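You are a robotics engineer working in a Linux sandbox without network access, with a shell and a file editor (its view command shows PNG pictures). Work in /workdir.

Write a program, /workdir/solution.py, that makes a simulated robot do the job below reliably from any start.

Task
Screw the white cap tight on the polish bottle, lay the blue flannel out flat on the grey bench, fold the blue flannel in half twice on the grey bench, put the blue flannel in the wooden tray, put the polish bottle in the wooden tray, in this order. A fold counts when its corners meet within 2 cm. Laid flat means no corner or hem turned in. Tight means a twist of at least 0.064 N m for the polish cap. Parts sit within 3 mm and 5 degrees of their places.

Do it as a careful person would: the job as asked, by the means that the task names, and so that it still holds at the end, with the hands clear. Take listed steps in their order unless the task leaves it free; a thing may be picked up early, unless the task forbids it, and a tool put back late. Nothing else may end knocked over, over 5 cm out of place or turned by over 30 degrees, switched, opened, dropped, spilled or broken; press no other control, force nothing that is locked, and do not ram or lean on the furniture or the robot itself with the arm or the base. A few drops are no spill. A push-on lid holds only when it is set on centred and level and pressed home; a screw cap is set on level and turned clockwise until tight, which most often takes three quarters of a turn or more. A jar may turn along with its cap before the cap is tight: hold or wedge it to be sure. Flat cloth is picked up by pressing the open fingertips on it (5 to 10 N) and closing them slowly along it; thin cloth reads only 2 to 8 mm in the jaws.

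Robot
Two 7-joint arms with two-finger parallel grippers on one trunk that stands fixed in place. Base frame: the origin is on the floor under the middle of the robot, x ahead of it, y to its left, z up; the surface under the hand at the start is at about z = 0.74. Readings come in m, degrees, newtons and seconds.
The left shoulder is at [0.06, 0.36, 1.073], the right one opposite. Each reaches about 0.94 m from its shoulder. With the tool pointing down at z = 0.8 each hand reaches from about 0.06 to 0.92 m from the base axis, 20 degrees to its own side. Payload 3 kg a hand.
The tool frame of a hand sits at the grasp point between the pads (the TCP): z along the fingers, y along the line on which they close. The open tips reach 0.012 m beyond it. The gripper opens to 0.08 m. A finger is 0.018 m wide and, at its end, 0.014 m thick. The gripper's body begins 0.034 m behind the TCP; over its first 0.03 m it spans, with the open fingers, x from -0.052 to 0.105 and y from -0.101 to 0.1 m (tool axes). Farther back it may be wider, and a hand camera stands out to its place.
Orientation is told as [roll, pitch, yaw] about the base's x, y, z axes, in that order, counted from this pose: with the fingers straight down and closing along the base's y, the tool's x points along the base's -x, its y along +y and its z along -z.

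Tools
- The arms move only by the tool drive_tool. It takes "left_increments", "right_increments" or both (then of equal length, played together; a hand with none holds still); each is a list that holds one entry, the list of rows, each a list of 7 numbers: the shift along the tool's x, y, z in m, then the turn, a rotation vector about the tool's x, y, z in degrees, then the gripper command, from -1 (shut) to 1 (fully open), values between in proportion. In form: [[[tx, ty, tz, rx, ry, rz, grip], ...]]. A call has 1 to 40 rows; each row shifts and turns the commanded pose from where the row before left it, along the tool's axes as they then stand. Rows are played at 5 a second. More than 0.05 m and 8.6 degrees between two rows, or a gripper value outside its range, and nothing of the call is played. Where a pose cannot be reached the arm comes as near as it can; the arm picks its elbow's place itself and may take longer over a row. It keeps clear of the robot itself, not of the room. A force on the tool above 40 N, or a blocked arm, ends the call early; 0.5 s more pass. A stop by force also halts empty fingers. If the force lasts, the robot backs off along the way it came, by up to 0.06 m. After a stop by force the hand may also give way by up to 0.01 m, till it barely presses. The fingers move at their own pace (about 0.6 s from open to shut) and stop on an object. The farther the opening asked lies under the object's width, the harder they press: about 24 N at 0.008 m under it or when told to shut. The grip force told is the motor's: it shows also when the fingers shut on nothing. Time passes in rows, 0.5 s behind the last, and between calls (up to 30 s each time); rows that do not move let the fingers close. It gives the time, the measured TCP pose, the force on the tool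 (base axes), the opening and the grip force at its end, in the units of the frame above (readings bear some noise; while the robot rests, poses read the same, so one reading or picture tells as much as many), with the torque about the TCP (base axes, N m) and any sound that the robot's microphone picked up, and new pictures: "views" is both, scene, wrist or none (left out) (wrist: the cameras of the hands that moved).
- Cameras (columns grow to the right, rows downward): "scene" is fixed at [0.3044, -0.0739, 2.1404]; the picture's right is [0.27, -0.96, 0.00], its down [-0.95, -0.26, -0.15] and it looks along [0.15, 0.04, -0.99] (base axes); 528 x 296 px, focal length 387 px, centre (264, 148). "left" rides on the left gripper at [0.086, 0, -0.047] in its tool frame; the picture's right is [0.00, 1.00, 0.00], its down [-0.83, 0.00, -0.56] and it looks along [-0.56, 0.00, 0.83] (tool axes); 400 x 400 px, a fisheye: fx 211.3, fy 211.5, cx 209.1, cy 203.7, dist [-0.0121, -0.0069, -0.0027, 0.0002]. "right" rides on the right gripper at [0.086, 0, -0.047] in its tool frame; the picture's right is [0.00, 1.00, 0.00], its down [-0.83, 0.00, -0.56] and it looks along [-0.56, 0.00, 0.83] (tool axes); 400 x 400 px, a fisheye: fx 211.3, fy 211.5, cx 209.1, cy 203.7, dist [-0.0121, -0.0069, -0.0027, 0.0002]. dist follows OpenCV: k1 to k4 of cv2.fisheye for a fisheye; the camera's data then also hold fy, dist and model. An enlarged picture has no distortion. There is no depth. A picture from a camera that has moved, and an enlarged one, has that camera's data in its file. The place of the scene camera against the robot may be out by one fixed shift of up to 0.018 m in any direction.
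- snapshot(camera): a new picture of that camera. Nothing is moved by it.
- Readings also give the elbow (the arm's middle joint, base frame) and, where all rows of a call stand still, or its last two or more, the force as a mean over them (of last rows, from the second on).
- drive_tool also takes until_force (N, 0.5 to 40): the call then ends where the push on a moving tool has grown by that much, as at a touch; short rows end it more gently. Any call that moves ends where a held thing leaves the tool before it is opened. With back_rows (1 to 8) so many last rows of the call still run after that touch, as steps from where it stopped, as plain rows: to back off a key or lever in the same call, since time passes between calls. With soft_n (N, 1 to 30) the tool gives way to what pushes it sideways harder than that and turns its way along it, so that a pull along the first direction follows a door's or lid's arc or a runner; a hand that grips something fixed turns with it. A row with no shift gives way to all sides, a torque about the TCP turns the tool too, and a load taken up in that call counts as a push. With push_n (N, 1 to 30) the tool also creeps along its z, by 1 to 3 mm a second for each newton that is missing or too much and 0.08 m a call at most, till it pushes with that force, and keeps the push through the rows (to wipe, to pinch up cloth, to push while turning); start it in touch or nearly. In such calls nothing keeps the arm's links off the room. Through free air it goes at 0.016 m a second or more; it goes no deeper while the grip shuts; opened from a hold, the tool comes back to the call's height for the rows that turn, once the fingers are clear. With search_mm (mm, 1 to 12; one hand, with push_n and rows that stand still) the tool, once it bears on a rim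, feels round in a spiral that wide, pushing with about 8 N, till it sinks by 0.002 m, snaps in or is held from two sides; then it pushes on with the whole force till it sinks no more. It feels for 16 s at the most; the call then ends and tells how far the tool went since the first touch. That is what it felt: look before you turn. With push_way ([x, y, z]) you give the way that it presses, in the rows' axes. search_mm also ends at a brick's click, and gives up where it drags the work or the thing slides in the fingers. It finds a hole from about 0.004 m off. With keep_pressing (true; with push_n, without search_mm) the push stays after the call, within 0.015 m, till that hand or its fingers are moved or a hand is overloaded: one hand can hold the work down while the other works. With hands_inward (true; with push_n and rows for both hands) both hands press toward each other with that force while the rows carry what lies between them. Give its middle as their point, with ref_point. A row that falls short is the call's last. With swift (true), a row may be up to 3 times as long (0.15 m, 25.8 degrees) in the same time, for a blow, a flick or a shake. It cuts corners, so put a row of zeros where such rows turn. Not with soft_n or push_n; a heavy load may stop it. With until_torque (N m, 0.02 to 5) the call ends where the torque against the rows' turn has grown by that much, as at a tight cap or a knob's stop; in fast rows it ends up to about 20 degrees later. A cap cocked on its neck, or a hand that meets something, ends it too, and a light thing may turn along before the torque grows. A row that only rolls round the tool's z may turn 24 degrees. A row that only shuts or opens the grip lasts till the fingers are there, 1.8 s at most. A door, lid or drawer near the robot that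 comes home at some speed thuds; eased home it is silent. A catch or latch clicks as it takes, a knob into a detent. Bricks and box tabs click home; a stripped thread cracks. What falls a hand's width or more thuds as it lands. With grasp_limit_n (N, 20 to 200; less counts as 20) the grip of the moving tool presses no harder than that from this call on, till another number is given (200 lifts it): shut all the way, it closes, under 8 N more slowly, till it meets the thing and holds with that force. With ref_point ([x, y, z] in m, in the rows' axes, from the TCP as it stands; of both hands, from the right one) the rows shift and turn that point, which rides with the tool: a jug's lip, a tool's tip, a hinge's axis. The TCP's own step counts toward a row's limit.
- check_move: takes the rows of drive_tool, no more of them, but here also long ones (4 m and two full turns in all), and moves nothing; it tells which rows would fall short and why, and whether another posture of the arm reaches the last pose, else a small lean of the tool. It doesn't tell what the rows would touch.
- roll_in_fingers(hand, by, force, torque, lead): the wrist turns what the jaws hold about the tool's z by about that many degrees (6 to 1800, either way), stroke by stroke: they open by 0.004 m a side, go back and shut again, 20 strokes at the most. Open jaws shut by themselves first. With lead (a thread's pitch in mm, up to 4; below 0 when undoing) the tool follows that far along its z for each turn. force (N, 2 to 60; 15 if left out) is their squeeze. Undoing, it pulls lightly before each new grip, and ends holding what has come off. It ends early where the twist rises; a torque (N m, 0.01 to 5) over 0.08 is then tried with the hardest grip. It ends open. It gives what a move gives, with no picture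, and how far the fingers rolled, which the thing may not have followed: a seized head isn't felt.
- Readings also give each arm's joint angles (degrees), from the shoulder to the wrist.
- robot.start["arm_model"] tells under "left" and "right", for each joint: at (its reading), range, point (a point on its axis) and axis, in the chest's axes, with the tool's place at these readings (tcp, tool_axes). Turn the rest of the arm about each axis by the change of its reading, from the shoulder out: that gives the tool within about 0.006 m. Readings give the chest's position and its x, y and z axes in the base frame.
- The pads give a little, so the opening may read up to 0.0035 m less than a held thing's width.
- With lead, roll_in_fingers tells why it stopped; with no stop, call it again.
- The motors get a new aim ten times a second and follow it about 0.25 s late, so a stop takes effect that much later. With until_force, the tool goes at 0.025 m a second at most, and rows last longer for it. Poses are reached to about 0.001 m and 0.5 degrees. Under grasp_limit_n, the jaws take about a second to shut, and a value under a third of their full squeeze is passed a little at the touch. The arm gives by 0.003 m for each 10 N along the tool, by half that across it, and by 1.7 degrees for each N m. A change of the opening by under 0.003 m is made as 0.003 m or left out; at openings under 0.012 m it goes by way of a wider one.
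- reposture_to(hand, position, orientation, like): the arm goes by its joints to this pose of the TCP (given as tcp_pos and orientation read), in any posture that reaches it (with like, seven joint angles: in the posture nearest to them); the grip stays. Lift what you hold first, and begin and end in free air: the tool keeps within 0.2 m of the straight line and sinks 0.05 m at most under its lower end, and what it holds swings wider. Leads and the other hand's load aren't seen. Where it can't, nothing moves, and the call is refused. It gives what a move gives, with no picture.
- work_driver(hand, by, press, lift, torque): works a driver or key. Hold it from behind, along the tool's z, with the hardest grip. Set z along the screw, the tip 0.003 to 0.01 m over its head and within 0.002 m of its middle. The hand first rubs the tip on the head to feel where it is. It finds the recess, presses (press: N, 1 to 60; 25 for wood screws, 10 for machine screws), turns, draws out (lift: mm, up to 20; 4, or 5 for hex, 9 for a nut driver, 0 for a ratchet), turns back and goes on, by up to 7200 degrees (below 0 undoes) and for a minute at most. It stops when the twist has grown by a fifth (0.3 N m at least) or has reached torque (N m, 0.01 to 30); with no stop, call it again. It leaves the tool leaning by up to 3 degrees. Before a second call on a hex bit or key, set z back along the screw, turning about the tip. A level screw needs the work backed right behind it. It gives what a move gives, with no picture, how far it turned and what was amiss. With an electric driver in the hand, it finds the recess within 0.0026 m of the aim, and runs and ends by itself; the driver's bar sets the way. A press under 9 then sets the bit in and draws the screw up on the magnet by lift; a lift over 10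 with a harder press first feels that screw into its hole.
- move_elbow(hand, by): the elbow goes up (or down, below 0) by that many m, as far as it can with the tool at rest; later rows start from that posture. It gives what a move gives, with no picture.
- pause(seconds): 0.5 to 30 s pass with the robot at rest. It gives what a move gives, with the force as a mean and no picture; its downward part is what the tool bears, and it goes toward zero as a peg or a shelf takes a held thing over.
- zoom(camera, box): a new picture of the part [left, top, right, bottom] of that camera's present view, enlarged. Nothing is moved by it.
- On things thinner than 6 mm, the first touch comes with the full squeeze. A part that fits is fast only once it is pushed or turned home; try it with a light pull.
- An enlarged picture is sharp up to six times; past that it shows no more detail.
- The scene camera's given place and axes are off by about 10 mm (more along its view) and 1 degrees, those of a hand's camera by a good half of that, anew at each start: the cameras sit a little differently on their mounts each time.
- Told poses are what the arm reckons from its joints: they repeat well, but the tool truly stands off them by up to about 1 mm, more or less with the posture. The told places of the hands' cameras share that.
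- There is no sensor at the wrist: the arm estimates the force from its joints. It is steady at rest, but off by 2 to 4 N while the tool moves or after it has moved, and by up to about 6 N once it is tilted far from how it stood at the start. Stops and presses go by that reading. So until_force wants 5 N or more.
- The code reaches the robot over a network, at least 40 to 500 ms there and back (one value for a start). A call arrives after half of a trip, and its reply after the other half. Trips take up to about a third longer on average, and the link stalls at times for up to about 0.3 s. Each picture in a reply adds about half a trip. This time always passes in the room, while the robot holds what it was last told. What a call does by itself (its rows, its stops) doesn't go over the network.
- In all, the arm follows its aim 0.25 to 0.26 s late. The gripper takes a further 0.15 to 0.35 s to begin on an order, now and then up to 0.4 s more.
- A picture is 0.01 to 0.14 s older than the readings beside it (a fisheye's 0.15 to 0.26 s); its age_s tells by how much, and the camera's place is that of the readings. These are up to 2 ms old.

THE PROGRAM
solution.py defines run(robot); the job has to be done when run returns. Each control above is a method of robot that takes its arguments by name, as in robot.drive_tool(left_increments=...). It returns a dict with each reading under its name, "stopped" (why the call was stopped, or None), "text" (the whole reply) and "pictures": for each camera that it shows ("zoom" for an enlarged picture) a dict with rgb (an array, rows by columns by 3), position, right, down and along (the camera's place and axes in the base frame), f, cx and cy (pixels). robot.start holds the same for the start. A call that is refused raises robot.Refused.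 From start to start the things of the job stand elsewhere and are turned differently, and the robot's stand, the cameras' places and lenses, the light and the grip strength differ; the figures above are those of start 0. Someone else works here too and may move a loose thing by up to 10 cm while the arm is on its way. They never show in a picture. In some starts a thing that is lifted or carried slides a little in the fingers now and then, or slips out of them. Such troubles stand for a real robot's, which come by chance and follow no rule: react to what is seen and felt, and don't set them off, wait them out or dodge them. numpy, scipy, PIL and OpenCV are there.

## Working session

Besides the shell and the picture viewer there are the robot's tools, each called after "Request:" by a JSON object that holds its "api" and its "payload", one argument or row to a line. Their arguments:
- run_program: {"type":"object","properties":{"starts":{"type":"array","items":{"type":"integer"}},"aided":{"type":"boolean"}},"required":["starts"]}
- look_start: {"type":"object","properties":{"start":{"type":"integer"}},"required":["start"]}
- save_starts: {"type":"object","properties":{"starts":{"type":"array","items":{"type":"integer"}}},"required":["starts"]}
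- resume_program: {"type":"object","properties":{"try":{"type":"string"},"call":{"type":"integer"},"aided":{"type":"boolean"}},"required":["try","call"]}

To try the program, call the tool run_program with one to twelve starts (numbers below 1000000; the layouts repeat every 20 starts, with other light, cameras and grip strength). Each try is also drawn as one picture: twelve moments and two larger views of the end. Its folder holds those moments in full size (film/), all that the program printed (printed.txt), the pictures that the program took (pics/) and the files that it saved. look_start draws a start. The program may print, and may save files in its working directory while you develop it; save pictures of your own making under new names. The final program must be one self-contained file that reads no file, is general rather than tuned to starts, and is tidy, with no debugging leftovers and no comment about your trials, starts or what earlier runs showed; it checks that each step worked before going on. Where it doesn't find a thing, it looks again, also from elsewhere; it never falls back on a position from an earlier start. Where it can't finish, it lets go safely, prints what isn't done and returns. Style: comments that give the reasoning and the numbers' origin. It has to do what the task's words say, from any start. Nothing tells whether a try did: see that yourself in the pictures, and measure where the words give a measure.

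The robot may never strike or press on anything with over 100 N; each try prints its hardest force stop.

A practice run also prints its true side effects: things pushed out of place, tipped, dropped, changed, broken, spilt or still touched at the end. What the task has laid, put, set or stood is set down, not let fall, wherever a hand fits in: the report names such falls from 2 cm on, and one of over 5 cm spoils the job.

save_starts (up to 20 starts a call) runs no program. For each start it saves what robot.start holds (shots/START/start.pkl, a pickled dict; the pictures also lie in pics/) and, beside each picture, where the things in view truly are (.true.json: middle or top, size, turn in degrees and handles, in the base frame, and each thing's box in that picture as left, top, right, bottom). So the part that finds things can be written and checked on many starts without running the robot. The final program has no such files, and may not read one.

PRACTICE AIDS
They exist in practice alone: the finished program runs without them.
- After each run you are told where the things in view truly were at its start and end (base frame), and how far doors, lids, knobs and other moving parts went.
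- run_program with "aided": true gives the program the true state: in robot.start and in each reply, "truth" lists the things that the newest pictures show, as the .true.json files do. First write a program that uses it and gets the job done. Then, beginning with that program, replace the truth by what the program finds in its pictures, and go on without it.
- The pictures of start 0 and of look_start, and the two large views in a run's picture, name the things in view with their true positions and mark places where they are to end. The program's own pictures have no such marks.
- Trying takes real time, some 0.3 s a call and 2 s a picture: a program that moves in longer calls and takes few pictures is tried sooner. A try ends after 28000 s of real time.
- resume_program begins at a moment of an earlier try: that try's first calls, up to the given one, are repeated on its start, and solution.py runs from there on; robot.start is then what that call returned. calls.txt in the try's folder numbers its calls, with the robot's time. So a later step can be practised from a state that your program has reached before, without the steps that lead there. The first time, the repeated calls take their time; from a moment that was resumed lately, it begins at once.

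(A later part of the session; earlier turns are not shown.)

View /workdir/dev/m.png

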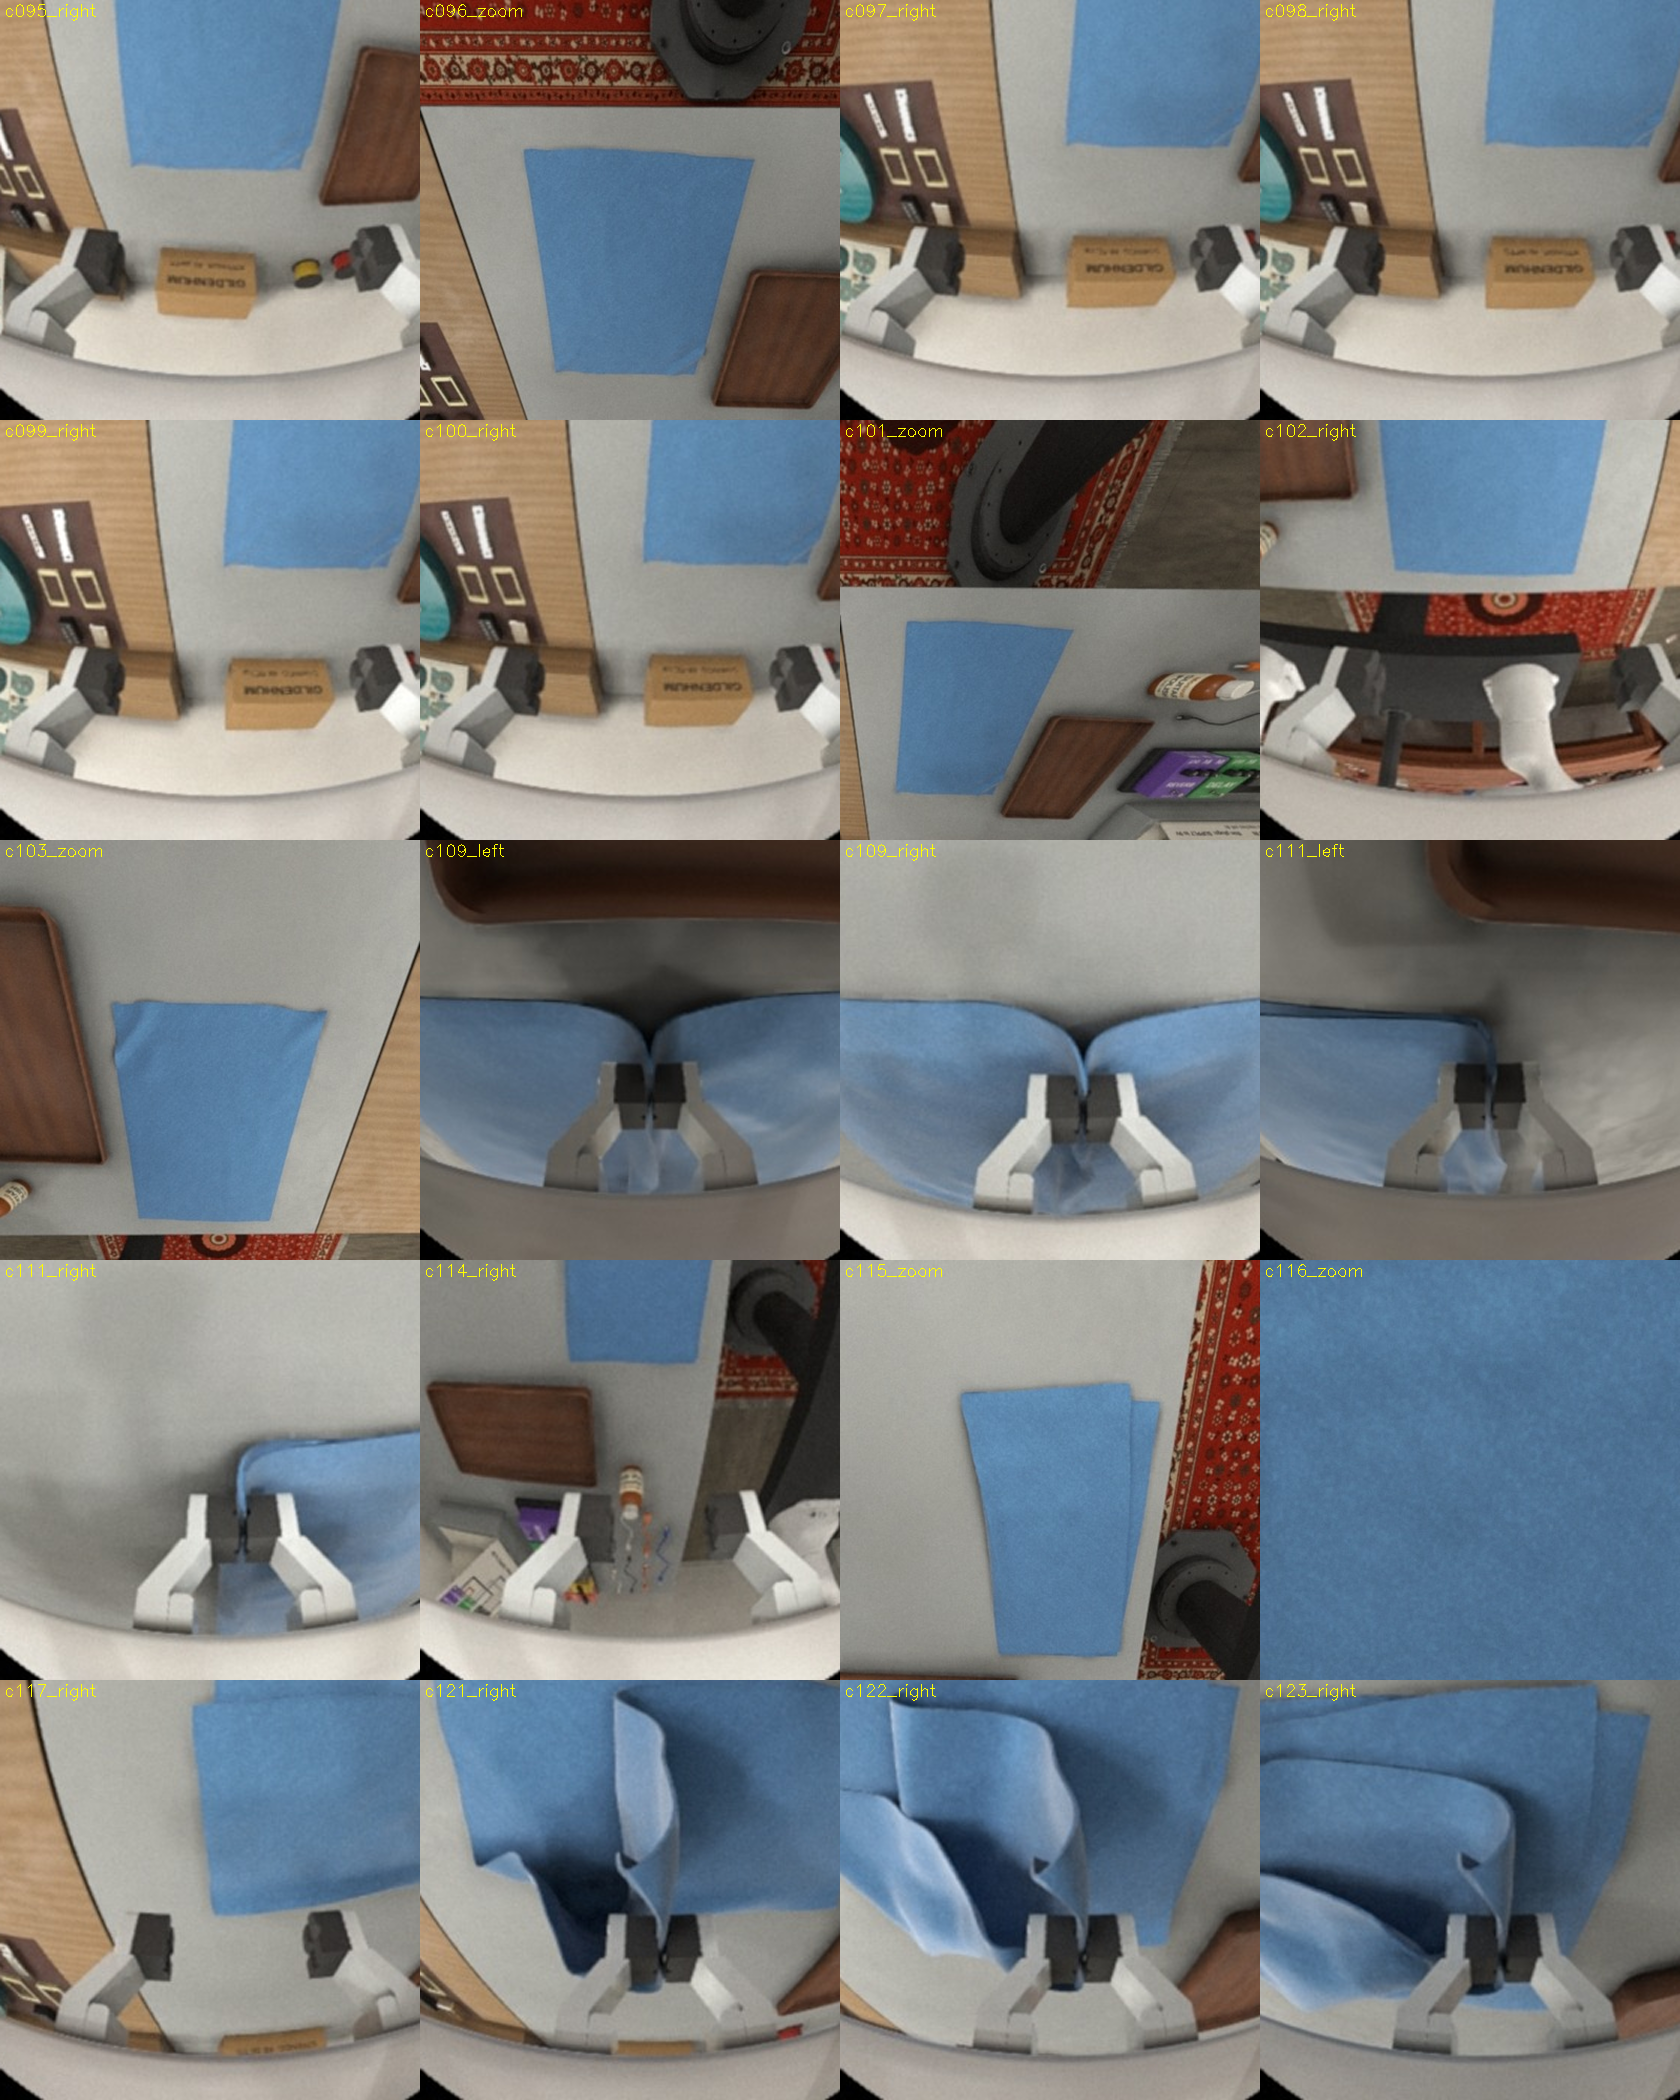

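```bash
cd /workdir; python3 dev/st.py '0[6789]*' 'fold_once' 'XXXX' | grep -B1 "fold_once" | grep -v "^--" | paste - - | cut -c1-120 | awk '{print}' | head -90
```

```text
== 060_start960	 fold_once 0.5 top8 z1,5,1,1 0-3 (-6,7) 1-2 (1,5) w30.4
== 060_start961	 fold_once 0.51 top7 z2,4,1,1 0-3 (-2,8) 1-2 (2,5) w29.4
== 060_start962	 fold_once 0.52 top11 z11,4,1,1 0-3 (-4,5) 1-2 (1,5) w30.4
  90 hang_and_lay:847 t188+1.6(6) r[0.774, -0.115, 0.795][-20, 11, -120] (row 4: joint 2, 7 at its end (1 is at the shou
== 060_start969	 fold_once 0.51 top6 z3,4,1,1 0-3 (-5,8) 1-2 (0,9) w29.7
== 060_start973	 fold_once 0.5 top19 z6,1,4,11 0-3 (11,21) 1-2 (2,-9) w30.4
== 076_start980	 fold_once 0.51 top7 z2,5,1,1 0-3 (-1,4) 1-2 (1,2) w29.8
== 076_start981	 fold_once 0.52 top11 z2,4,1,1 0-3 (-8,8) 1-2 (1,5) w30.4
== 076_start982	 fold_once 0.52 top16 z16,5,1,1 0-3 (-1,6) 1-2 (0,5) w30.4
  184 fold_again:1120 t481+5.2(8) l[0.386, -0.103, 0.843][3, 0, -89] w43 (row 19: the arm would meet the other arm; shor
  289 stroke:765 t761+3.2(18) l[0.408, -0.106, 0.755][0, 0, -135] w2.4 F (row 9: joint 1, 2 at its end (1 is at the shou
== 076_start983	 fold_once 0.51 top6 z2,6,1,1 0-3 (-3,8) 1-2 (0,5) w29.9
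== 076_start984	 fold_once 0.52 top6 z2,5,1,1 0-3 (-1,5) 1-2 (0,6) w30.0
== 076_start985	 fold_once 0.52 top8 z5,3,1,1 0-3 (-2,12) 1-2 (3,9) w30.0
== 076_start987	 fold_once 0.53 top8 z6,3,1,1 0-3 (-2,10) 1-2 (3,7) w30.0
== 076_start988	 fold_once 0.5 top10 z6,5,1,1 0-3 (-2,4) 1-2 (-1,5) w30.4
== 076_start989	 fold_once 0.5 top6 z2,4,1,1 0-3 (-1,8) 1-2 (0,6) w30.0
== 076_start990	 fold_once 0.51 top8 z8,5,1,1 0-3 (-2,10) 1-2 (-1,4) w30.0
== 084_start1005	 fold_once 0.51 top8 z5,3,1,1 0-3 (-6,8) 1-2 (2,6) w29.4
== 080_start1005	 fold_once 0.51 top8 z5,3,1,1 0-3 (-6,8) 1-2 (2,6) w29.4
== 085_start1005	 fold_once 0.51 top8 z5,3,1,1 0-3 (-6,8) 1-2 (2,6) w29.4
== 081_start1005	 fold_once 0.51 top8 z5,3,1,1 0-3 (-6,8) 1-2 (2,6) w29.4
== 082_start1005	 fold_once 0.51 top8 z5,3,1,1 0-3 (-6,8) 1-2 (2,6) w29.4
== 086_start1005	 fold_once 0.51 top8 z5,3,1,1 0-3 (-6,8) 1-2 (2,6) w29.4
== 083_start1005	 fold_once 0.51 top8 z5,3,1,1 0-3 (-6,8) 1-2 (2,6) w29.4
  265 carry:1093 t568+7.1(32) l[0.245, -0.243, 0.967][0, 0, -90] w2.4 F[ (row 25: the arm would meet the other arm; shor
  308 hang_and_lay:963 t668+4.7(12) l[0.293, -0.19, 1.126][8, 8, 139] w2 (row 20: the arm would meet the other arm; shor
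== 080_start1011	 fold_once 0.52 top10 z9,4,1,1 0-3 (-2,-4) 1-2 (1,-3) w30.0
== 080_start1012	 fold_once 0.5 top8 z2,6,1,1 0-3 (-1,6) 1-2 (-1,4) w29.7
== 080_start1013	 fold_once 0.5 top12 z1,1,6,5 0-3 (0,-8) 1-2 (3,-6) w30.4
== 080_start1014	 fold_once 0.5 top6 z2,4,1,1 0-3 (-1,6) 1-2 (2,8) w30.0
== 080_start1015	 fold_once 0.52 top15 z1,1,7,7 0-3 (-3,-8) 1-2 (2,-3) w30.4
== 080_start1016	 fold_once 0.99 top9 z9,1,4,1 sides 303 396 309 392 w80.0
 fold_once 0.99 top9 z9,1,4,1 sides 303 396 309 392 w80.0	 fold_once 0.99 top9 z9,1,4,1 sides 303 396 309 392 w80.0
 fold_once 0.99 top9 z9,1,4,1 sides 303 396 309 392 w80.0	 fold_once 0.99 top9 z9,1,4,1 sides 303 396 309 392 w80.0
 fold_once 0.99 top9 z9,1,4,1 sides 303 396 309 392 w80.0	 fold_once 0.99 top9 z9,1,4,1 sides 303 396 309 392 w80.0
 fold_once 0.99 top9 z9,1,4,1 sides 303 396 309 392 w80.0	 fold_once 0.99 top9 z9,1,4,1 sides 303 396 309 392 w80.0
== 080_start1017	 fold_once 0.5 top5 z2,4,1,1 0-3 (-2,6) 1-2 (0,4) w29.9
== 080_start1018	 fold_once 0.51 top17 z17,5,1,11 0-3 (-2,9) 1-2 (0,8) w30.4
== 080_start1019	 fold_once 0.5 top8 z2,3,1,1 0-3 (-3,3) 1-2 (1,5) w30.4
== 087_start1020	 fold_once 0.5 top7 z2,5,1,1 0-3 (-3,10) 1-2 (1,6) w29.4
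 fold_once 0.51 top8 z1,1,7,6 0-3 (1,0) 1-2 (2,-2) w30.4	== 087_start1021
 fold_once 0.5 top7 z1,4,1,1 0-3 (-2,9) 1-2 (0,4) w30.3	== 087_start1022
 fold_once 0.51 top14 z1,1,7,5 0-3 (-4,-8) 1-2 (4,-5) w29.7	== 087_start1023
 fold_once 0.52 top7 z2,5,1,1 0-3 (-5,4) 1-2 (-1,3) w29.7	== 087_start1024
 fold_once 0.51 top5 z2,4,1,1 0-3 (-2,6) 1-2 (1,5) w30.4	== 087_start1027
 fold_once 0.52 top9 z4,3,1,1 0-3 (-3,5) 1-2 (1,4) w29.7	== 087_start1029
 fold_once 0.52 top7 z2,4,1,1 0-3 (-2,10) 1-2 (0,7) w30.5	== 087_start1031
 fold_once 0.52 top12 z5,6,1,1 0-3 (-1,6) 1-2 (0,8) w29.7	== 087_start1033
 fold_once 0.52 top7 z7,3,1,1 0-3 (-3,9) 1-2 (1,4) w29.6	== 087_start1036
 fold_once 0.5 top12 z1,1,5,4 0-3 (4,-8) 1-2 (1,-4) w30.4	== 095_start1040
 fold_once 0.52 top7 z3,3,1,1 0-3 (-1,8) 1-2 (0,6) w29.7	== 095_start1041
 fold_once 0.5 top6 z3,4,1,1 0-3 (-1,6) 1-2 (2,6) w29.5	== 095_start1042
 fold_once 0.51 top11 z1,1,6,8 0-3 (-3,-8) 1-2 (3,-4) w30.2	== 095_start1043
 fold_once 0.52 top7 z2,4,1,1 0-3 (-8,6) 1-2 (-2,4) w29.6	== 095_start1045
 fold_once 0.5 top10 z5,3,1,1 0-3 (-4,11) 1-2 (1,5) w30.3	== 095_start1046
 fold_once 0.5 top7 z4,3,1,1 0-3 (-3,9) 1-2 (1,8) w30.0	== 095_start1048
 fold_once 0.51 top10 z8,5,1,1 0-3 (-2,3) 1-2 (1,4) w29.7	== 095_start1049
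 fold_once 0.52 top17 z2,1,1,1 0-3 (-4,-9) 1-2 (34,-14) w30.4	== 095_start1050
 fold_once 0.51 top8 z8,4,1,1 0-3 (-6,8) 1-2 (0,5) w29.9	== 095_start1051
 fold_once 0.51 top11 z6,11,1,1 0-3 (-2,7) 1-2 (0,4) w30.4	== 095_start1052
 fold_once 0.51 top7 z2,5,1,1 0-3 (-4,6) 1-2 (0,3) w30.4	
```

```bash
cd /workdir; python3 dev/st.py '0[789]*' 'swept|opened|fold_again' 'XXXX' | grep -E "^==|swept   0.[45]|opened|fold_again" | cut -c1-110 | awk '/^==/{h=$2;next} /swept/{w=$NF;s=$6" "$8;next} /opened/{o=$5" "$6" "$7;next} /fold_again/{print h,w,s,"| opened",o,"| end",$4,$5,$6,$7,$10,$11}' | tail -60; cat dev/src.py
```

```text
076_start982 w7.3 (7,7) (1,2) | opened (8,8) (0,2) (-8,2) | end z17,5,1,1 0-3 (5,2) 1-2  
076_start982 w7.3 (7,7) (1,2) | opened (8,8) (0,2) (-8,2) | end l[0.386, -0.103, 0.843][3, 0, (row 19:
076_start982 w7.3 (7,7) (1,2) | opened (8,8) (0,2) (-8,2) | end z17,5,1,1 0-3 (5,2) 1-2  
076_start982 w7.3 (7,7) (1,2) | opened (8,8) (0,2) (-8,2) | end l[0.391, -0.1, 0.843][3, 0, (row 19:
076_start982 w7.3 (7,7) (1,2) | opened (8,8) (0,2) (-8,2) | end z1,1,10,14 0-3 (-8,1) 1-2  
076_start982 w7.3 (7,7) (1,2) | opened (8,8) (0,2) (-8,2) | end l[0.389, -0.099, 0.845][3, 0, (row 19:
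076_start982 w7.3 (7,7) (1,2) | opened (8,8) (0,2) (-8,2) | end z1,1,10,14 0-3 (-8,1) 1-2  
076_start982 w7.3 (7,7) (1,2) | opened (8,8) (0,2) (-8,2) | end z1,1,10,14 0-3 (-8,1) 1-2  
076_start982 w7.3 (7,7) (1,2) | opened (8,8) (0,2) (-8,2) | end l[0.387, -0.098, 0.846][3, 0, (row 19:
076_start982 w7.3 (7,7) (1,2) | opened (8,8) (0,2) (-8,2) | end z12,4,1,1 0-3 (9,2) 1-2  
076_start982 w7.3 (7,7) (1,2) | opened (8,8) (0,2) (-8,2) | end l[0.389, -0.1, 0.845][3, 0, (row 19:
076_start982 w7.3 (7,7) (1,2) | opened (8,8) (0,2) (-8,2) | end z12,4,1,1 0-3 (9,2) 1-2  
076_start982 w7.3 (7,7) (1,2) | opened (8,8) (0,2) (-8,2) | end l[0.388, -0.1, 0.845][3, 0, (row 19:
076_start982 w7.3 (7,7) (1,2) | opened (8,8) (0,2) (-8,2) | end z12,4,1,1 0-3 (9,2) 1-2  
076_start983 w7.3 (7,7) (1,2) | opened (8,8) (0,2) (-8,2) | end l[0.432, -0.076, 0.854][3, 0, (row 18:
076_start983 w7.3 (7,7) (1,2) | opened (8,8) (0,2) (-8,2) | end z2,6,1,1 0-3 (7,4) 1-2  
076_start983 w7.3 (7,7) (1,2) | opened (8,8) (0,2) (-8,2) | end z2,6,1,1 0-3 (7,4) 1-2  
076_start983 w7.0 (8,4) (0,3) | opened (7,4) (-3,-1) (-10,0) | end z3,12,13,1 (8,1) (3,-3) (-4,1) MAX 15
076_start984 w6.6 (5,2) (1,3) | opened (5,2) (-5,-6) (-14,-8) | end z3,13,12,1 (5,2) (1,-6) (-3,-5) MAX 13
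076_start985 w6.9 (11,2) (3,-9) | opened (11,3) (-2,-13) (-109,-30) | end z6,23,18,1 (11,2) (1,-15) (-7,-1) MAX 26
076_start987 w7.0 (7,4) (0,-9) | opened (6,4) (-17,-19) (-28,-17) | end z5,6,15,1 (7,4) (5,-8) (0,-3) MAX 14
076_start988 w7.0 (4,2) (1,2) | opened (4,2) (1,-3) (-11,-5) | end z3,10,12,1 (4,2) (3,-3) (-4,-4) MAX 13
076_start989 w7.0 (4,2) (1,2) | opened (4,2) (1,-3) (-11,-5) | end z2,4,1,1 0-3 (8,2) 1-2  
076_start989 w7.0 (7,3) (1,1) | opened (5,4) (-50,-2) (-61,-3) | end z3,16,20,1 (6,2) (-1,2) (-5,2) MAX 20
076_start990 w6.2 (6,5) (-3,-6) | opened (7,5) (-36,-10) (-60,-9) | end z7,9,15,1 (8,2) (3,-10) (-4,6) MAX 18
084_start1005 w7.7 (-5,8) (-1,5) | opened (-6,9) (-4,2) (-5,-1) | end z4,16,19,1 (-7,7) (-5,1) (-8,-4) MAX 20
080_start1005 w7.4 (7,5) (2,-3) | opened (8,6) (-4,3) (-12,5) | end z4,17,16,1 (7,6) (-4,3) (-6,6) MAX 17
085_start1005 w3.5 (-6,7) (6,5) | opened (-6,7) (-3,-11) (-6,-25) | end z8,17,14,1 (-6,7) (-3,-11) (-6,-25) MAX 32
081_start1005 w2.9 (-1,-15) (-8,1) | opened (25,-1) (16,-5) (24,-4) | end z12,3,1,9 (24,2) (14,-2) (22,-2) MAX 24
082_start1005 w7.7 (-6,8) (-1,6) | opened (-6,8) (-3,7) (-4,4) | end z3,14,14,1 (-6,8) (-1,7) (-5,3) MAX 14
086_start1005 w8.5 (-6,8) (0,7) | opened (-6,8) (-4,5) (-6,2) | end z2,19,16,1 (-6,6) (4,10) (8,-52) MAX 62
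083_start1005 w7.7 (-5,9) (1,7) | opened (-5,9) (69,-84) (77,-95) | end z7,11,9,1 (-5,9) (69,-84) (77,-95) MAX 132
080_start1006 w3.5 (33,-4) (-7,24) | opened (29,-6) (-53,-3) (-1,-12) | end z1,8,31,3 (26,-13) (-41,13) (14,-9) MAX 72
080_start1007 w6.4 (8,-4) (5,11) | opened (8,-2) (-23,8) (0,4) | end z1,18,10,7 (7,-1) (-20,8) (6,0) MAX 33
080_start1011 w6.1 (-8,9) (-7,1) | opened (29,3) (23,7) (29,4) | end z15,3,1,19 (30,-14) (22,-5) (26,-11) MAX 33
080_start1012 w6.0 (6,1) (-2,-11) | opened (4,4) (3,-1) (-15,3) | end z3,5,13,1 (5,0) (1,-4) (-9,12) MAX 20
080_start1013 w6.1 (7,-1) (9,9) | opened (6,0) (-25,7) (4,0) | end z1,17,13,4 (6,-2) (-21,16) (4,-2) MAX 36
080_start1014 w6.7 (6,2) (1,3) | opened (4,4) (-7,12) (-14,6) | end z3,11,13,1 (4,4) (-2,13) (-8,10) MAX 17
080_start1015 w6.7 (0,13) (-2,-2) | opened (-17,7) (5,5) (6,7) | end z17,1,4,6 (-9,4) (-1,-1) (0,2) MAX 18
080_start1017 w6.8 (6,3) (2,-13) | opened (5,3) (4,-4) (-11,-2) | end z2,4,16,1 (6,1) (2,-5) (-6,1) MAX 18
080_start1018 w6.3 (8,2) (0,-11) | opened (6,3) (2,-9) (-15,-3) | end z8,9,20,2 (6,-1) (-1,-11) (-9,-1) MAX 20
080_start1019 w3.5 (10,-7) (-6,0) | opened (33,-9) (54,-3) (60,-2) | end z19,3,1,17 (18,-8) (22,-6) (28,-8) MAX 33
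087_start1020 w5.6 (0,13) (1,10) | opened 0-3 (-2,-303) 1-2 | end z7,6,2,14 0-3 (-2,-303) 1-2  
087_start1020 w4.0 (1,-2) (3,-6) | opened (2,-2) (3,24) (1,0) | end z58,165,157,62 (2,9) (-16,11) (4,-5) MAX 108
087_start1022 w7.0 (-2,-9) (4,-4) | opened (-3,-7) (-3,4) (-7,8) | end z26,1,7,20 (-2,-8) (-2,3) (-6,7) MAX 27
087_start1024 w6.9 (-2,5) (-3,4) | opened (-2,5) (-2,10) (-1,6) | end z3,4,15,1 (-2,5) (-3,11) (-4,6) MAX 15
087_start1027 w6.5 (-4,5) (-1,5) | opened (-4,4) (-2,4) (0,0) | end z3,14,19,1 (-4,4) (-2,4) (-1,0) MAX 18
087_start1029 w7.3 (-3,9) (-4,6) | opened (-3,9) (-1,8) (1,7) | end z2,4,12,1 (-3,9) (-2,8) (0,7) MAX 13
087_start1033 w7.0 (-4,8) (-3,4) | opened (-5,7) (-6,7) (-5,4) | end z4,8,13,1 (-5,7) (-6,7) (-5,4) MAX 13
095_start1040 w6.6 (-2,7) (-3,5) | opened (-2,6) (-2,5) (-1,3) | end z2,4,6,1 (-2,6) (-2,5) (-2,3) MAX 6
095_start1041 w8.1 (-1,6) (-1,6) | opened (-1,6) (0,4) (-1,0) | end z3,5,9,1 (-1,6) (0,3) (-2,-1) MAX 9
095_start1042 w6.4 (2,-8) (3,-4) | opened (1,-6) (0,1) (-3,5) | end z15,1,5,7 (-1,-3) (3,0) (-1,4) MAX 14
095_start1043 w7.4 (-8,6) (-6,4) | opened (-8,5) (-11,5) (-5,-6) | end z2,4,10,1 (-9,6) (-14,7) (-11,3) MAX 15
095_start1045 w6.7 (-4,10) (-2,6) | opened (-5,10) (-1,8) (-1,5) | end z3,10,11,1 (-4,9) (-2,8) (-3,5) MAX 12
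095_start1046 w7.3 (-4,8) (-3,8) | opened (-3,9) (-1,5) (-1,1) | end z5,8,13,1 (-3,8) (-3,6) (-4,2) MAX 12
095_start1048 w6.4 (-2,3) (-3,3) | opened (-2,3) (-5,3) (-4,-2) | end z3,6,10,1 (-2,2) (-5,3) (-5,-2) MAX 10
095_start1049 w2.8 (-7,-19) (42,-2) | opened 0-3 (-7,-19) 1-2 | end z8,22,1,1 0-3 (-5,-21) 1-2  
095_start1050 w7.5 (-6,8) (-3,4) | opened (-6,7) (-8,12) (-5,7) | end z2,4,9,1 (-6,7) (-9,12) (-9,10) MAX 15
095_start1051 w7.0 (-3,6) (1,3) | opened (-2,6) (0,6) (0,-4) | end z6,8,8,1 (-3,5) (-1,6) (-4,-1) MAX 9
095_start1052 w4.6 (-4,6) (-4,3) | opened (-4,6) (-3,18) (-2,8) | end z2,3,8,1 (-4,5) (-4,16) (-3,15) MAX 16
import glob
for f in sorted(glob.glob('/workdir/src/*.py')): exec(open(f).read())
def keep(*a): pass
import pickle,sys; sys.path.insert(0,'/workdir/dev'); from mont import mont
def load(pat,tag):
    for f in sorted(glob.glob('/workdir/runs/'+pat+'/keep.pkl'),key=lambda f:int(f.split('start')[-1].split('/')[0])):
        for k in pickle.load(open(f,'rb')):
            if k[0]==tag: yield int(f.split('start')[-1].split('/')[0]),k[1],k[2]
def top(plan): return np.ascontiguousarray(np.clip(plan.rgb,0,255).astype('u1')[:,:,::-1].transpose(1,0,2)[::-1,::-1])
```

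```bash
cd /workdir; wc -l src/*.py; cat src/e_bottle.py
```

```text
  235 src/a_motion.py
  405 src/b_vision.py
  100 src/c_eyes.py
  650 src/d_cloth.py
  342 src/e_bottle.py
   29 src/f_job.py
 1761 total


# ---------------------------------------------------------------- the bottle

CAP_GRIP = 0.015                # TCP over the ground for taking the cap: the tips stay 0.003 m off it
SEATED = NECK + 0.005           # TCP height when the cap so held sits on the thread; it screws down 0.005 m
BODY_GRIP = 0.079               # TCP over the bottle's foot: the pads under its shoulder, the palm over its cap
EYE = 0.045                     # TCP over the cap and over the neck for a last look: the same, so errors cancel


class Bottle:
    def __init__(self, arms, eyes, site, flannel):
        self.arms, self.eyes, self.site, self.flannel = arms, eyes, site, flannel
        self.xy = self.cap = self.lie = None
        self.capped, self.pushes = False, 0
        self.mistaken = []      # spots that looked like the cap from afar, but not from close by
        for hand, picture in site.pictures.items():
            view = picture, eyes.white[hand], np.array([site.front + 0.14, site.tray.middle[1]]), 0.33
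            self.xy = self.bottle_in(*view) if self.xy is None else self.xy
            self.cap = self.cap_in(*view) if self.cap is None else self.cap

    def ground(self, xy):
        return FLOOR if self.site.tray.outside(xy) < 0 else BENCH

    # Each finder takes a picture and the square to search in it, and returns a place or None.

    def bottle_in(self, picture, white, middle, half):
        return next((xy for capped in (self.capped, not self.capped)
                     for xy in find_bottles(picture, white, middle, half, capped, self.ground(middle))), None)

    def cap_in(self, picture, white, middle, half):
        """Also notes how the cap lies."""
        caps = [cap for cap in find_caps(picture, white, middle, half) if cap.xy[0] > self.site.front
                and all(np.linalg.norm(cap.xy - xy) > 0.02 for xy in self.mistaken)]
        self.lie = min(caps, key=lambda cap: abs(cap.sides[1] - 2 * CAP_RADIUS), default=None)
        return self.lie and self.lie.xy

    def cap_top_in(self, picture, white, middle, _):
        tops = white_discs(picture, white, middle, 0.03, self.ground(middle) + CAP_HEIGHT, CAP_RADIUS)
        return tops[0] if tops else None

    def search(self, finder, guess):
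        """Looks from above where a thing was last, then all along the bench's front and into the tray."""
        site = self.site
        places = [np.array([site.front + x, site.tray.middle[1] + y])
                  for x, y in ((0.12, 0), (0.12, -0.2), (0.12, 0.2), (0.12, -0.4), (0.36, 0), (0.36, -0.3))]
        if guess is not None:
            places = [guess] + sorted(places, key=lambda xy: np.linalg.norm(xy - guess))
        for xy in places:
            hand = handier(xy)
            picture = self.eyes.survey(hand, xy, 0.12, 0, height=1.04)
            found = finder(picture, self.eyes.white[hand], xy, 0.2)
            keep('search', picture, self.eyes.white[hand], xy, found)  # DEV
            if found is not None:
                return found
        return None

    def look_down(self, hand, finder, xy, yaw):
        """A thing's place as seen from straight above it, or None."""
        for _ in range(3):
            picture = self.eyes.survey(hand, xy, 0, yaw, height=0.93)
            seen = finder(picture, self.eyes.white[hand], xy, 0.075)
            keep('down', picture, self.eyes.white[hand], xy, seen, finder.__name__)  # DEV
            if seen is None or np.linalg.norm(seen - xy) < 0.015:
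                break
            xy = seen
        return seen

    def home_in(self, hand, finder, q):
        """Brings the hand to pose q and then right over the thing that it sees there, which may
        have been moved meanwhile. Returns the thing's place, or None."""
        arms = self.arms
        arms.must({hand: [moved(arms.pose[hand], z=max(CLEAR, arms.pose[hand][2])), moved(q, z=max(CLEAR, q[2]))]}, turn=8.4)
        for _ in range(4):
            arms.must({hand: [q]}, look=True, **({"until_force": 8} if q[2] < CLEAR else {}))
            picture, white = self.eyes.picture(hand), self.eyes.white[hand]
            xy = finder(picture, white, q[:2], 0.06)
            keep('home', picture, white, q, xy, finder.__name__)  # DEV
            if xy is None or np.linalg.norm(xy - q[:2]) < 0.005:
                return xy
            q = moved(q, xy - q[:2])
        return None

    def look_at(self, hand):
        seen = self.look_down(hand, self.bottle_in, self.xy, bearing(outward(hand, self.xy)))
        if seen is None:
            raise Failed("the bottle is not where it was")
        self.xy = seen

    def locate(self):
        self.xy = self.search(self.bottle_in, self.xy)
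        if self.xy is None:
            raise Failed("the bottle is not to be seen")

    def release(self, hand, opening):
        """Takes the load off, since the arm would spring down by as much as it gives, and opens."""
        arms = self.arms
        push = max(0, arms.reply[hand + "_contact_force"][2])
        arms.go({hand: [moved(arms.pose[hand], up=0.0003 * push), None]})
        arms.go({hand: [(None, opening)]})

    def check_width(self, hand, width):
        if not -0.0035 < self.arms.width[hand] - width < 0.002:
            raise Failed("the jaws do not hold what they should")

    def free_yaw(self, hand, xy):
        """The yaw at which the gripper keeps off the bottle and its fingers off the tray's rim."""
        def cost(yaw):
            ahead, aside = (self.xy - xy) @ np.c_[heading(yaw), heading(yaw + 90)]
            body = min(max(abs(ahead) - 0.035, abs(aside) - 0.1), max(abs(ahead + 0.03) - 0.08, abs(aside) - 0.035))
            rim = np.abs(self.site.tray.outside(xy + np.outer([-0.03, 0.03], heading(yaw + 90)))).min()
            return max(0, 0.045 - body) + max(0, 0.018 - rim) + abs(yaw - straight) * 1e-5

        straight = bearing(outward(hand, xy))
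        return min((straight + off for off in range(-180, 181, 10) if yaw_fits(hand, xy, straight + off)), key=cost)

    def find_cap(self):
        """Looks straight down on the cap. Returns the hand that does so."""
        self.mistaken = []
        for _ in range(7):
            if self.cap is not None:
                hand = handier(self.cap, self.xy)
                seen = self.look_down(hand, self.cap_in, self.cap, self.free_yaw(hand, self.cap))
                if seen is not None:
                    self.cap = seen
                    return hand
                self.mistaken.append(self.cap)
            self.cap = self.search(self.cap_in, self.xy if self.cap is None else self.cap)
            if self.cap is None and self.pushes < 2:
                self.pushes, self.mistaken = self.pushes + 1, []
                self.flannel.push_aside()
            elif self.cap is None:
                break
        self.capped = True      # the bottle is the one place left to try
        raise Failed("the cap is not to be seen")

    def grip_cap(self, hand, q):
        arms = self.arms
        arms.must({hand: [moved(q, up=0.025)]})
        arms.must({hand: [q]}, step=0.005, until_force=6)
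        arms.must({hand: [(None, 0.0)]})

    def put_cap(self, hand, lean):
        """Sets the cap down in the tray, where it cannot roll off and the hand has room to lean."""
        arms, tray = self.arms, self.site.tray
        self.cap = tray.at(-0.045, 0)
        q = pose(self.cap, FLOOR + 0.017 + lean * 0.00008, bearing(tray.along) - 180 * SIDE[hand], lean * tray.along)
        arms.must({hand: [moved(arms.pose[hand], z=CLEAR), moved(q, z=CLEAR, lean=(0, 0)), moved(q, up=0.02)]}, turn=8.4)
        arms.go({hand: [q]}, step=0.004, until_force=6)
        arms.must({hand: [(None, arms.width[hand] + 0.01)] * 4})
        arms.must({hand: [moved(q, up=0.04), moved(q, z=CLEAR, lean=(0, 0))]}, turn=8.4)

    def tip_over(self, hand):
        """Tips a cap that lies on its side or open end up onto its next face, which takes up to 62
        degrees. The gripper's body lets the hand lean 22 toward its camera and 50 away from it."""
        arms, tray, axis = self.arms, self.site.tray, self.lie.axis
        q = pose(self.cap, self.ground(self.cap) + CAP_GRIP, self.free_yaw(hand, self.cap))
        if np.linalg.norm(self.cap - tray.at(-0.045, 0)) < 0.05:
            back = bearing(tray.along) - 180 * SIDE[hand]
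            yaw = back if axis is None else back + wrap(2 * (axis - back)) / 2
            yaw = yaw if yaw_fits(hand, q, yaw) else yaw + 180 * SIDE[hand]
            q = moved(q, up=0.002, yaw=yaw, lean=22 * heading(yaw))
        arms.must({hand: [(moved(q, z=CLEAR), 0.046)]}, turn=8.4)
        self.grip_cap(hand, q)
        if arms.width[hand] < CAP_HEIGHT - 0.004:
            raise Failed("the cap is not in the jaws")
        self.put_cap(hand, 50)
        things('tipped')  # DEV

    def take_cap(self):
        """Returns the hand that holds it, open end down."""
        arms = self.arms
        for _ in range(8):
            hand = self.find_cap()
            print('# lie', _r(1000 * self.lie.sides, 1), self.lie.upright, self.lie.axis, TRUTH.get('polish cap'))  # DEV
            if np.linalg.norm(self.cap - self.xy) < 0.085:      # the gripper's body would meet the bottle
                self.move(max((self.before_tray(y) for y in (-0.08, 0.085)), key=lambda xy: np.linalg.norm(xy - self.cap)))
            elif self.lie.upright:
                break
            else:
                self.tip_over(hand)
        else:
            raise Failed("the cap does not stand upright")
        yaw, ground = self.free_yaw(hand, self.cap), self.ground(self.cap)
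        arms.must({hand: [(None, 0.046)]})
        xy = self.home_in(hand, self.cap_top_in, pose(self.cap, ground + CAP_HEIGHT + EYE, yaw))
        if xy is None:
            raise Failed("the cap is not where it was")
        self.grip_cap(hand, pose(xy, ground + CAP_GRIP, yaw))
        self.check_width(hand, 2 * CAP_RADIUS)
        arms.must({hand: [pose(xy, NECK + EYE, yaw)]}, step=0.03)
        self.cap = xy
        return hand

    def set_cap(self, hand):
        """The cap clears the neck by 0.001 m; where it bears on the rim, it is tried farther and
        farther aside, on a lattice whose points leave no more than that between them."""
        arms = self.arms
        # the wrist stays as it was over the cap, so that the arm's own errors cancel too
        twist = arms.pose[hand][3] - bearing(outward(hand, self.cap))
        lattice = sorted(((i + j % 2 / 2, 0.87 * j) for i in range(-2, 3) for j in range(-2, 3)),
                         key=lambda p: np.hypot(p[0], 1.1 * p[1]))[:19]
        for _ in range(3):
            yaw = bearing(outward(hand, self.xy)) + twist
            xy = self.home_in(hand, self.bottle_in, pose(self.xy, NECK + EYE, yaw))
            self.check_width(hand, 2 * CAP_RADIUS)
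            if xy is None:
                xy = self.bottle_in(self.eyes.survey(hand, self.xy, 0.12, height=1.04), self.eyes.white[hand], self.xy, 0.2)
                self.xy = self.xy if xy is None else xy
                continue
            for ahead, aside in 0.0018 * np.array(lattice):
                self.xy = xy + ahead * heading(yaw) + aside * heading(yaw + 90)
                q = pose(self.xy, SEATED + 0.013, yaw)
                arms.must({hand: [moved(arms.pose[hand], z=max(q[2], arms.pose[hand][2])), moved(q, up=0.002), q]}, step=0.01)
                touched = not arms.go({hand: [moved(q, up=-0.019)]}, step=0.002, until_force=5)
                things('set')  # DEV
                self.check_width(hand, 2 * CAP_RADIUS)
                if not touched:
                    break
                if arms.pose[hand][2] < SEATED + 0.003:
                    self.capped = True
                    return
            arms.must({hand: [moved(arms.pose[hand], z=NECK + EYE)]})
        self.put_cap(hand, 0)
        raise Failed("the cap does not go on the bottle's neck")

    def turn_cap(self, hand):
        """Turns the cap clockwise while pressing the bottle onto the bench. It takes a turn and a half
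        to its stop; then the bottle turns along, against a friction of 26 N x 0.3 x 0.014 m = 0.11 N m."""
        arms = self.arms
        yaw = bearing(outward(hand, self.xy)) + 150 - 45 * SIDE[hand]       # from here the wrist has 290 degrees
        strokes = [(12, 290), (12, 270), (20, 150), (26, 45)]
        if arms.opening[hand] == 0:
            strokes.insert(0, (12, np.clip(arms.pose[hand][3] - yaw + 290, 8, 120)))
        for push, angle in strokes:
            if arms.opening[hand] > 0:
                arms.must({hand: [pose(self.xy, max(arms.pose[hand][2], SEATED - 0.002), arms.pose[hand][3])]})
                arms.must({hand: [moved(arms.pose[hand], yaw=yaw)]}, turn=20)
                arms.must({hand: [pose(self.xy, SEATED - 0.003, yaw), (None, 0.0)]})
            self.check_width(hand, 2 * CAP_RADIUS)
            here = arms.pose[hand]
            arms.must({hand: [None] * int(push / 4) + [moved(here, yaw=here[3] - angle)]},
                      turn=min(20, angle / 8), push_n=push)
            things('turned')  # DEV
            self.xy = arms.pose[hand][:2]
            self.release(hand, 0.04)

    def cap_height(self, hand):
        """Feels how far the top stands over that of a cap that is screwed down; a bare neck gives -0.005."""
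        arms = self.arms
        self.look_at(hand)
        q = pose(self.xy, CAPPED + TIPS + 0.015, arms.pose[hand][3])
        arms.must({hand: [(moved(q, up=0.02), 0.0), q, None]})
        arms.go({hand: [moved(q, up=-0.025)]}, step=0.002, until_force=5)
        height = arms.pose[hand][2] - TIPS - CAPPED
        print('# cap height', height)  # DEV
        arms.must({hand: [q, (None, 0.04)]})
        return height

    def let_go(self):
        """Sets down what a hand still holds, and lifts both hands clear."""
        arms = self.arms
        for hand in HANDS:
            if arms.opening[hand] < 0.002 and arms.width[hand] > 0.01:
                arms.go({hand: [moved(arms.pose[hand], z=BENCH + CAP_GRIP)]}, until_force=5)
                self.release(hand, min(0.08, arms.width[hand] + 0.02))
            if arms.pose[hand][2] < CLEAR:
                arms.go({hand: [moved(arms.pose[hand], z=CLEAR + 0.02)]})

    def close(self):
        """Screws the cap on tight."""
        lost = self.xy is None
        for _ in range(10):
            try:
                if lost:
                    self.locate()
                if self.capped:
                    hand = handier(self.xy)
                    self.capped = self.cap_height(hand) > -0.0025
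                if not self.capped:
                    hand = self.take_cap()
                    self.set_cap(hand)
                self.turn_cap(hand)
                if abs(self.cap_height(hand)) < 0.0017:
                    return
            except Failed as trouble:
                print('# trouble', trouble); things('trouble')  # DEV
                self.let_go()
                lost = True
        raise Failed("the cap is not screwed on")

    def carry(self, hand, spot):
        arms = self.arms
        # it is taken with the lean that the far end of its way needs, so that it stays upright
        far = max(self.xy, spot, key=lambda xy: np.linalg.norm(xy - SHOULDER[hand][:2]))
        q = reaching(hand, pose(far, BENCH + BODY_GRIP, bearing(outward(hand, far))), 25)
        if q is None:
            raise Failed("the bottle's place is out of reach")
        start, end = (moved(q, xy - far, z=self.ground(xy) + BODY_GRIP) for xy in (self.xy, spot))
        arms.must({hand: [(moved(start, z=CAPPED + EYE), 0.07), moved(start, z=CAPPED + 0.03)]})
        arms.must({hand: [start]}, until_force=6)
        arms.must({hand: [(None, 0.0)]})
        self.check_width(hand, 2 * BOTTLE_RADIUS)
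        over = RIM + BODY_GRIP + 0.017
        arms.must({hand: [moved(start, z=over), moved(end, z=over), moved(end, up=0.02)]}, step=0.02)
        self.xy = spot
        arms.go({hand: [moved(end, up=-0.008)]}, step=0.003, until_force=5)
        self.release(hand, 0.07)
        things('moved')  # DEV

    def move(self, spot):
        """Stands the bottle on a spot."""
        for _ in range(6):
            try:
                hand = handier(self.xy, spot)
                self.look_at(hand)
                if np.linalg.norm(self.xy - spot) < 0.012:
                    return
                self.carry(hand, spot)
            except Failed as trouble:
                print('# trouble', trouble); things('trouble')  # DEV
                self.let_go()
                self.locate()
        raise Failed("the bottle could not be moved")

    def before_tray(self, across):
        """A spot on the free strip between the tray and the bench's edge."""
        near = self.site.tray.at(-TRAY[0] / 2, across)
        return np.array([(self.site.front + near[0]) / 2, near[1]])

    def stand_aside(self):
        """The left gripper needs 0.19 m beside the flannel."""
        if self.xy[1] < self.site.left + 0.19:
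            self.move(np.maximum(self.before_tray(0.085), (0, self.site.left + 0.22)))

    def into_tray(self, outline):
        """Stands it between the flannel, whose outline is given, and the tray's far end."""
        self.site.look_at_tray()
        tray = self.site.tray
        last = TRAY[0] / 2 - 0.005 - BOTTLE_RADIUS
        first = min(last, tray.local(outline)[:, 0].max() + BOTTLE_RADIUS)
        self.move(tray.at(min(first + 0.025, (first + last) / 2), 0.05))
```

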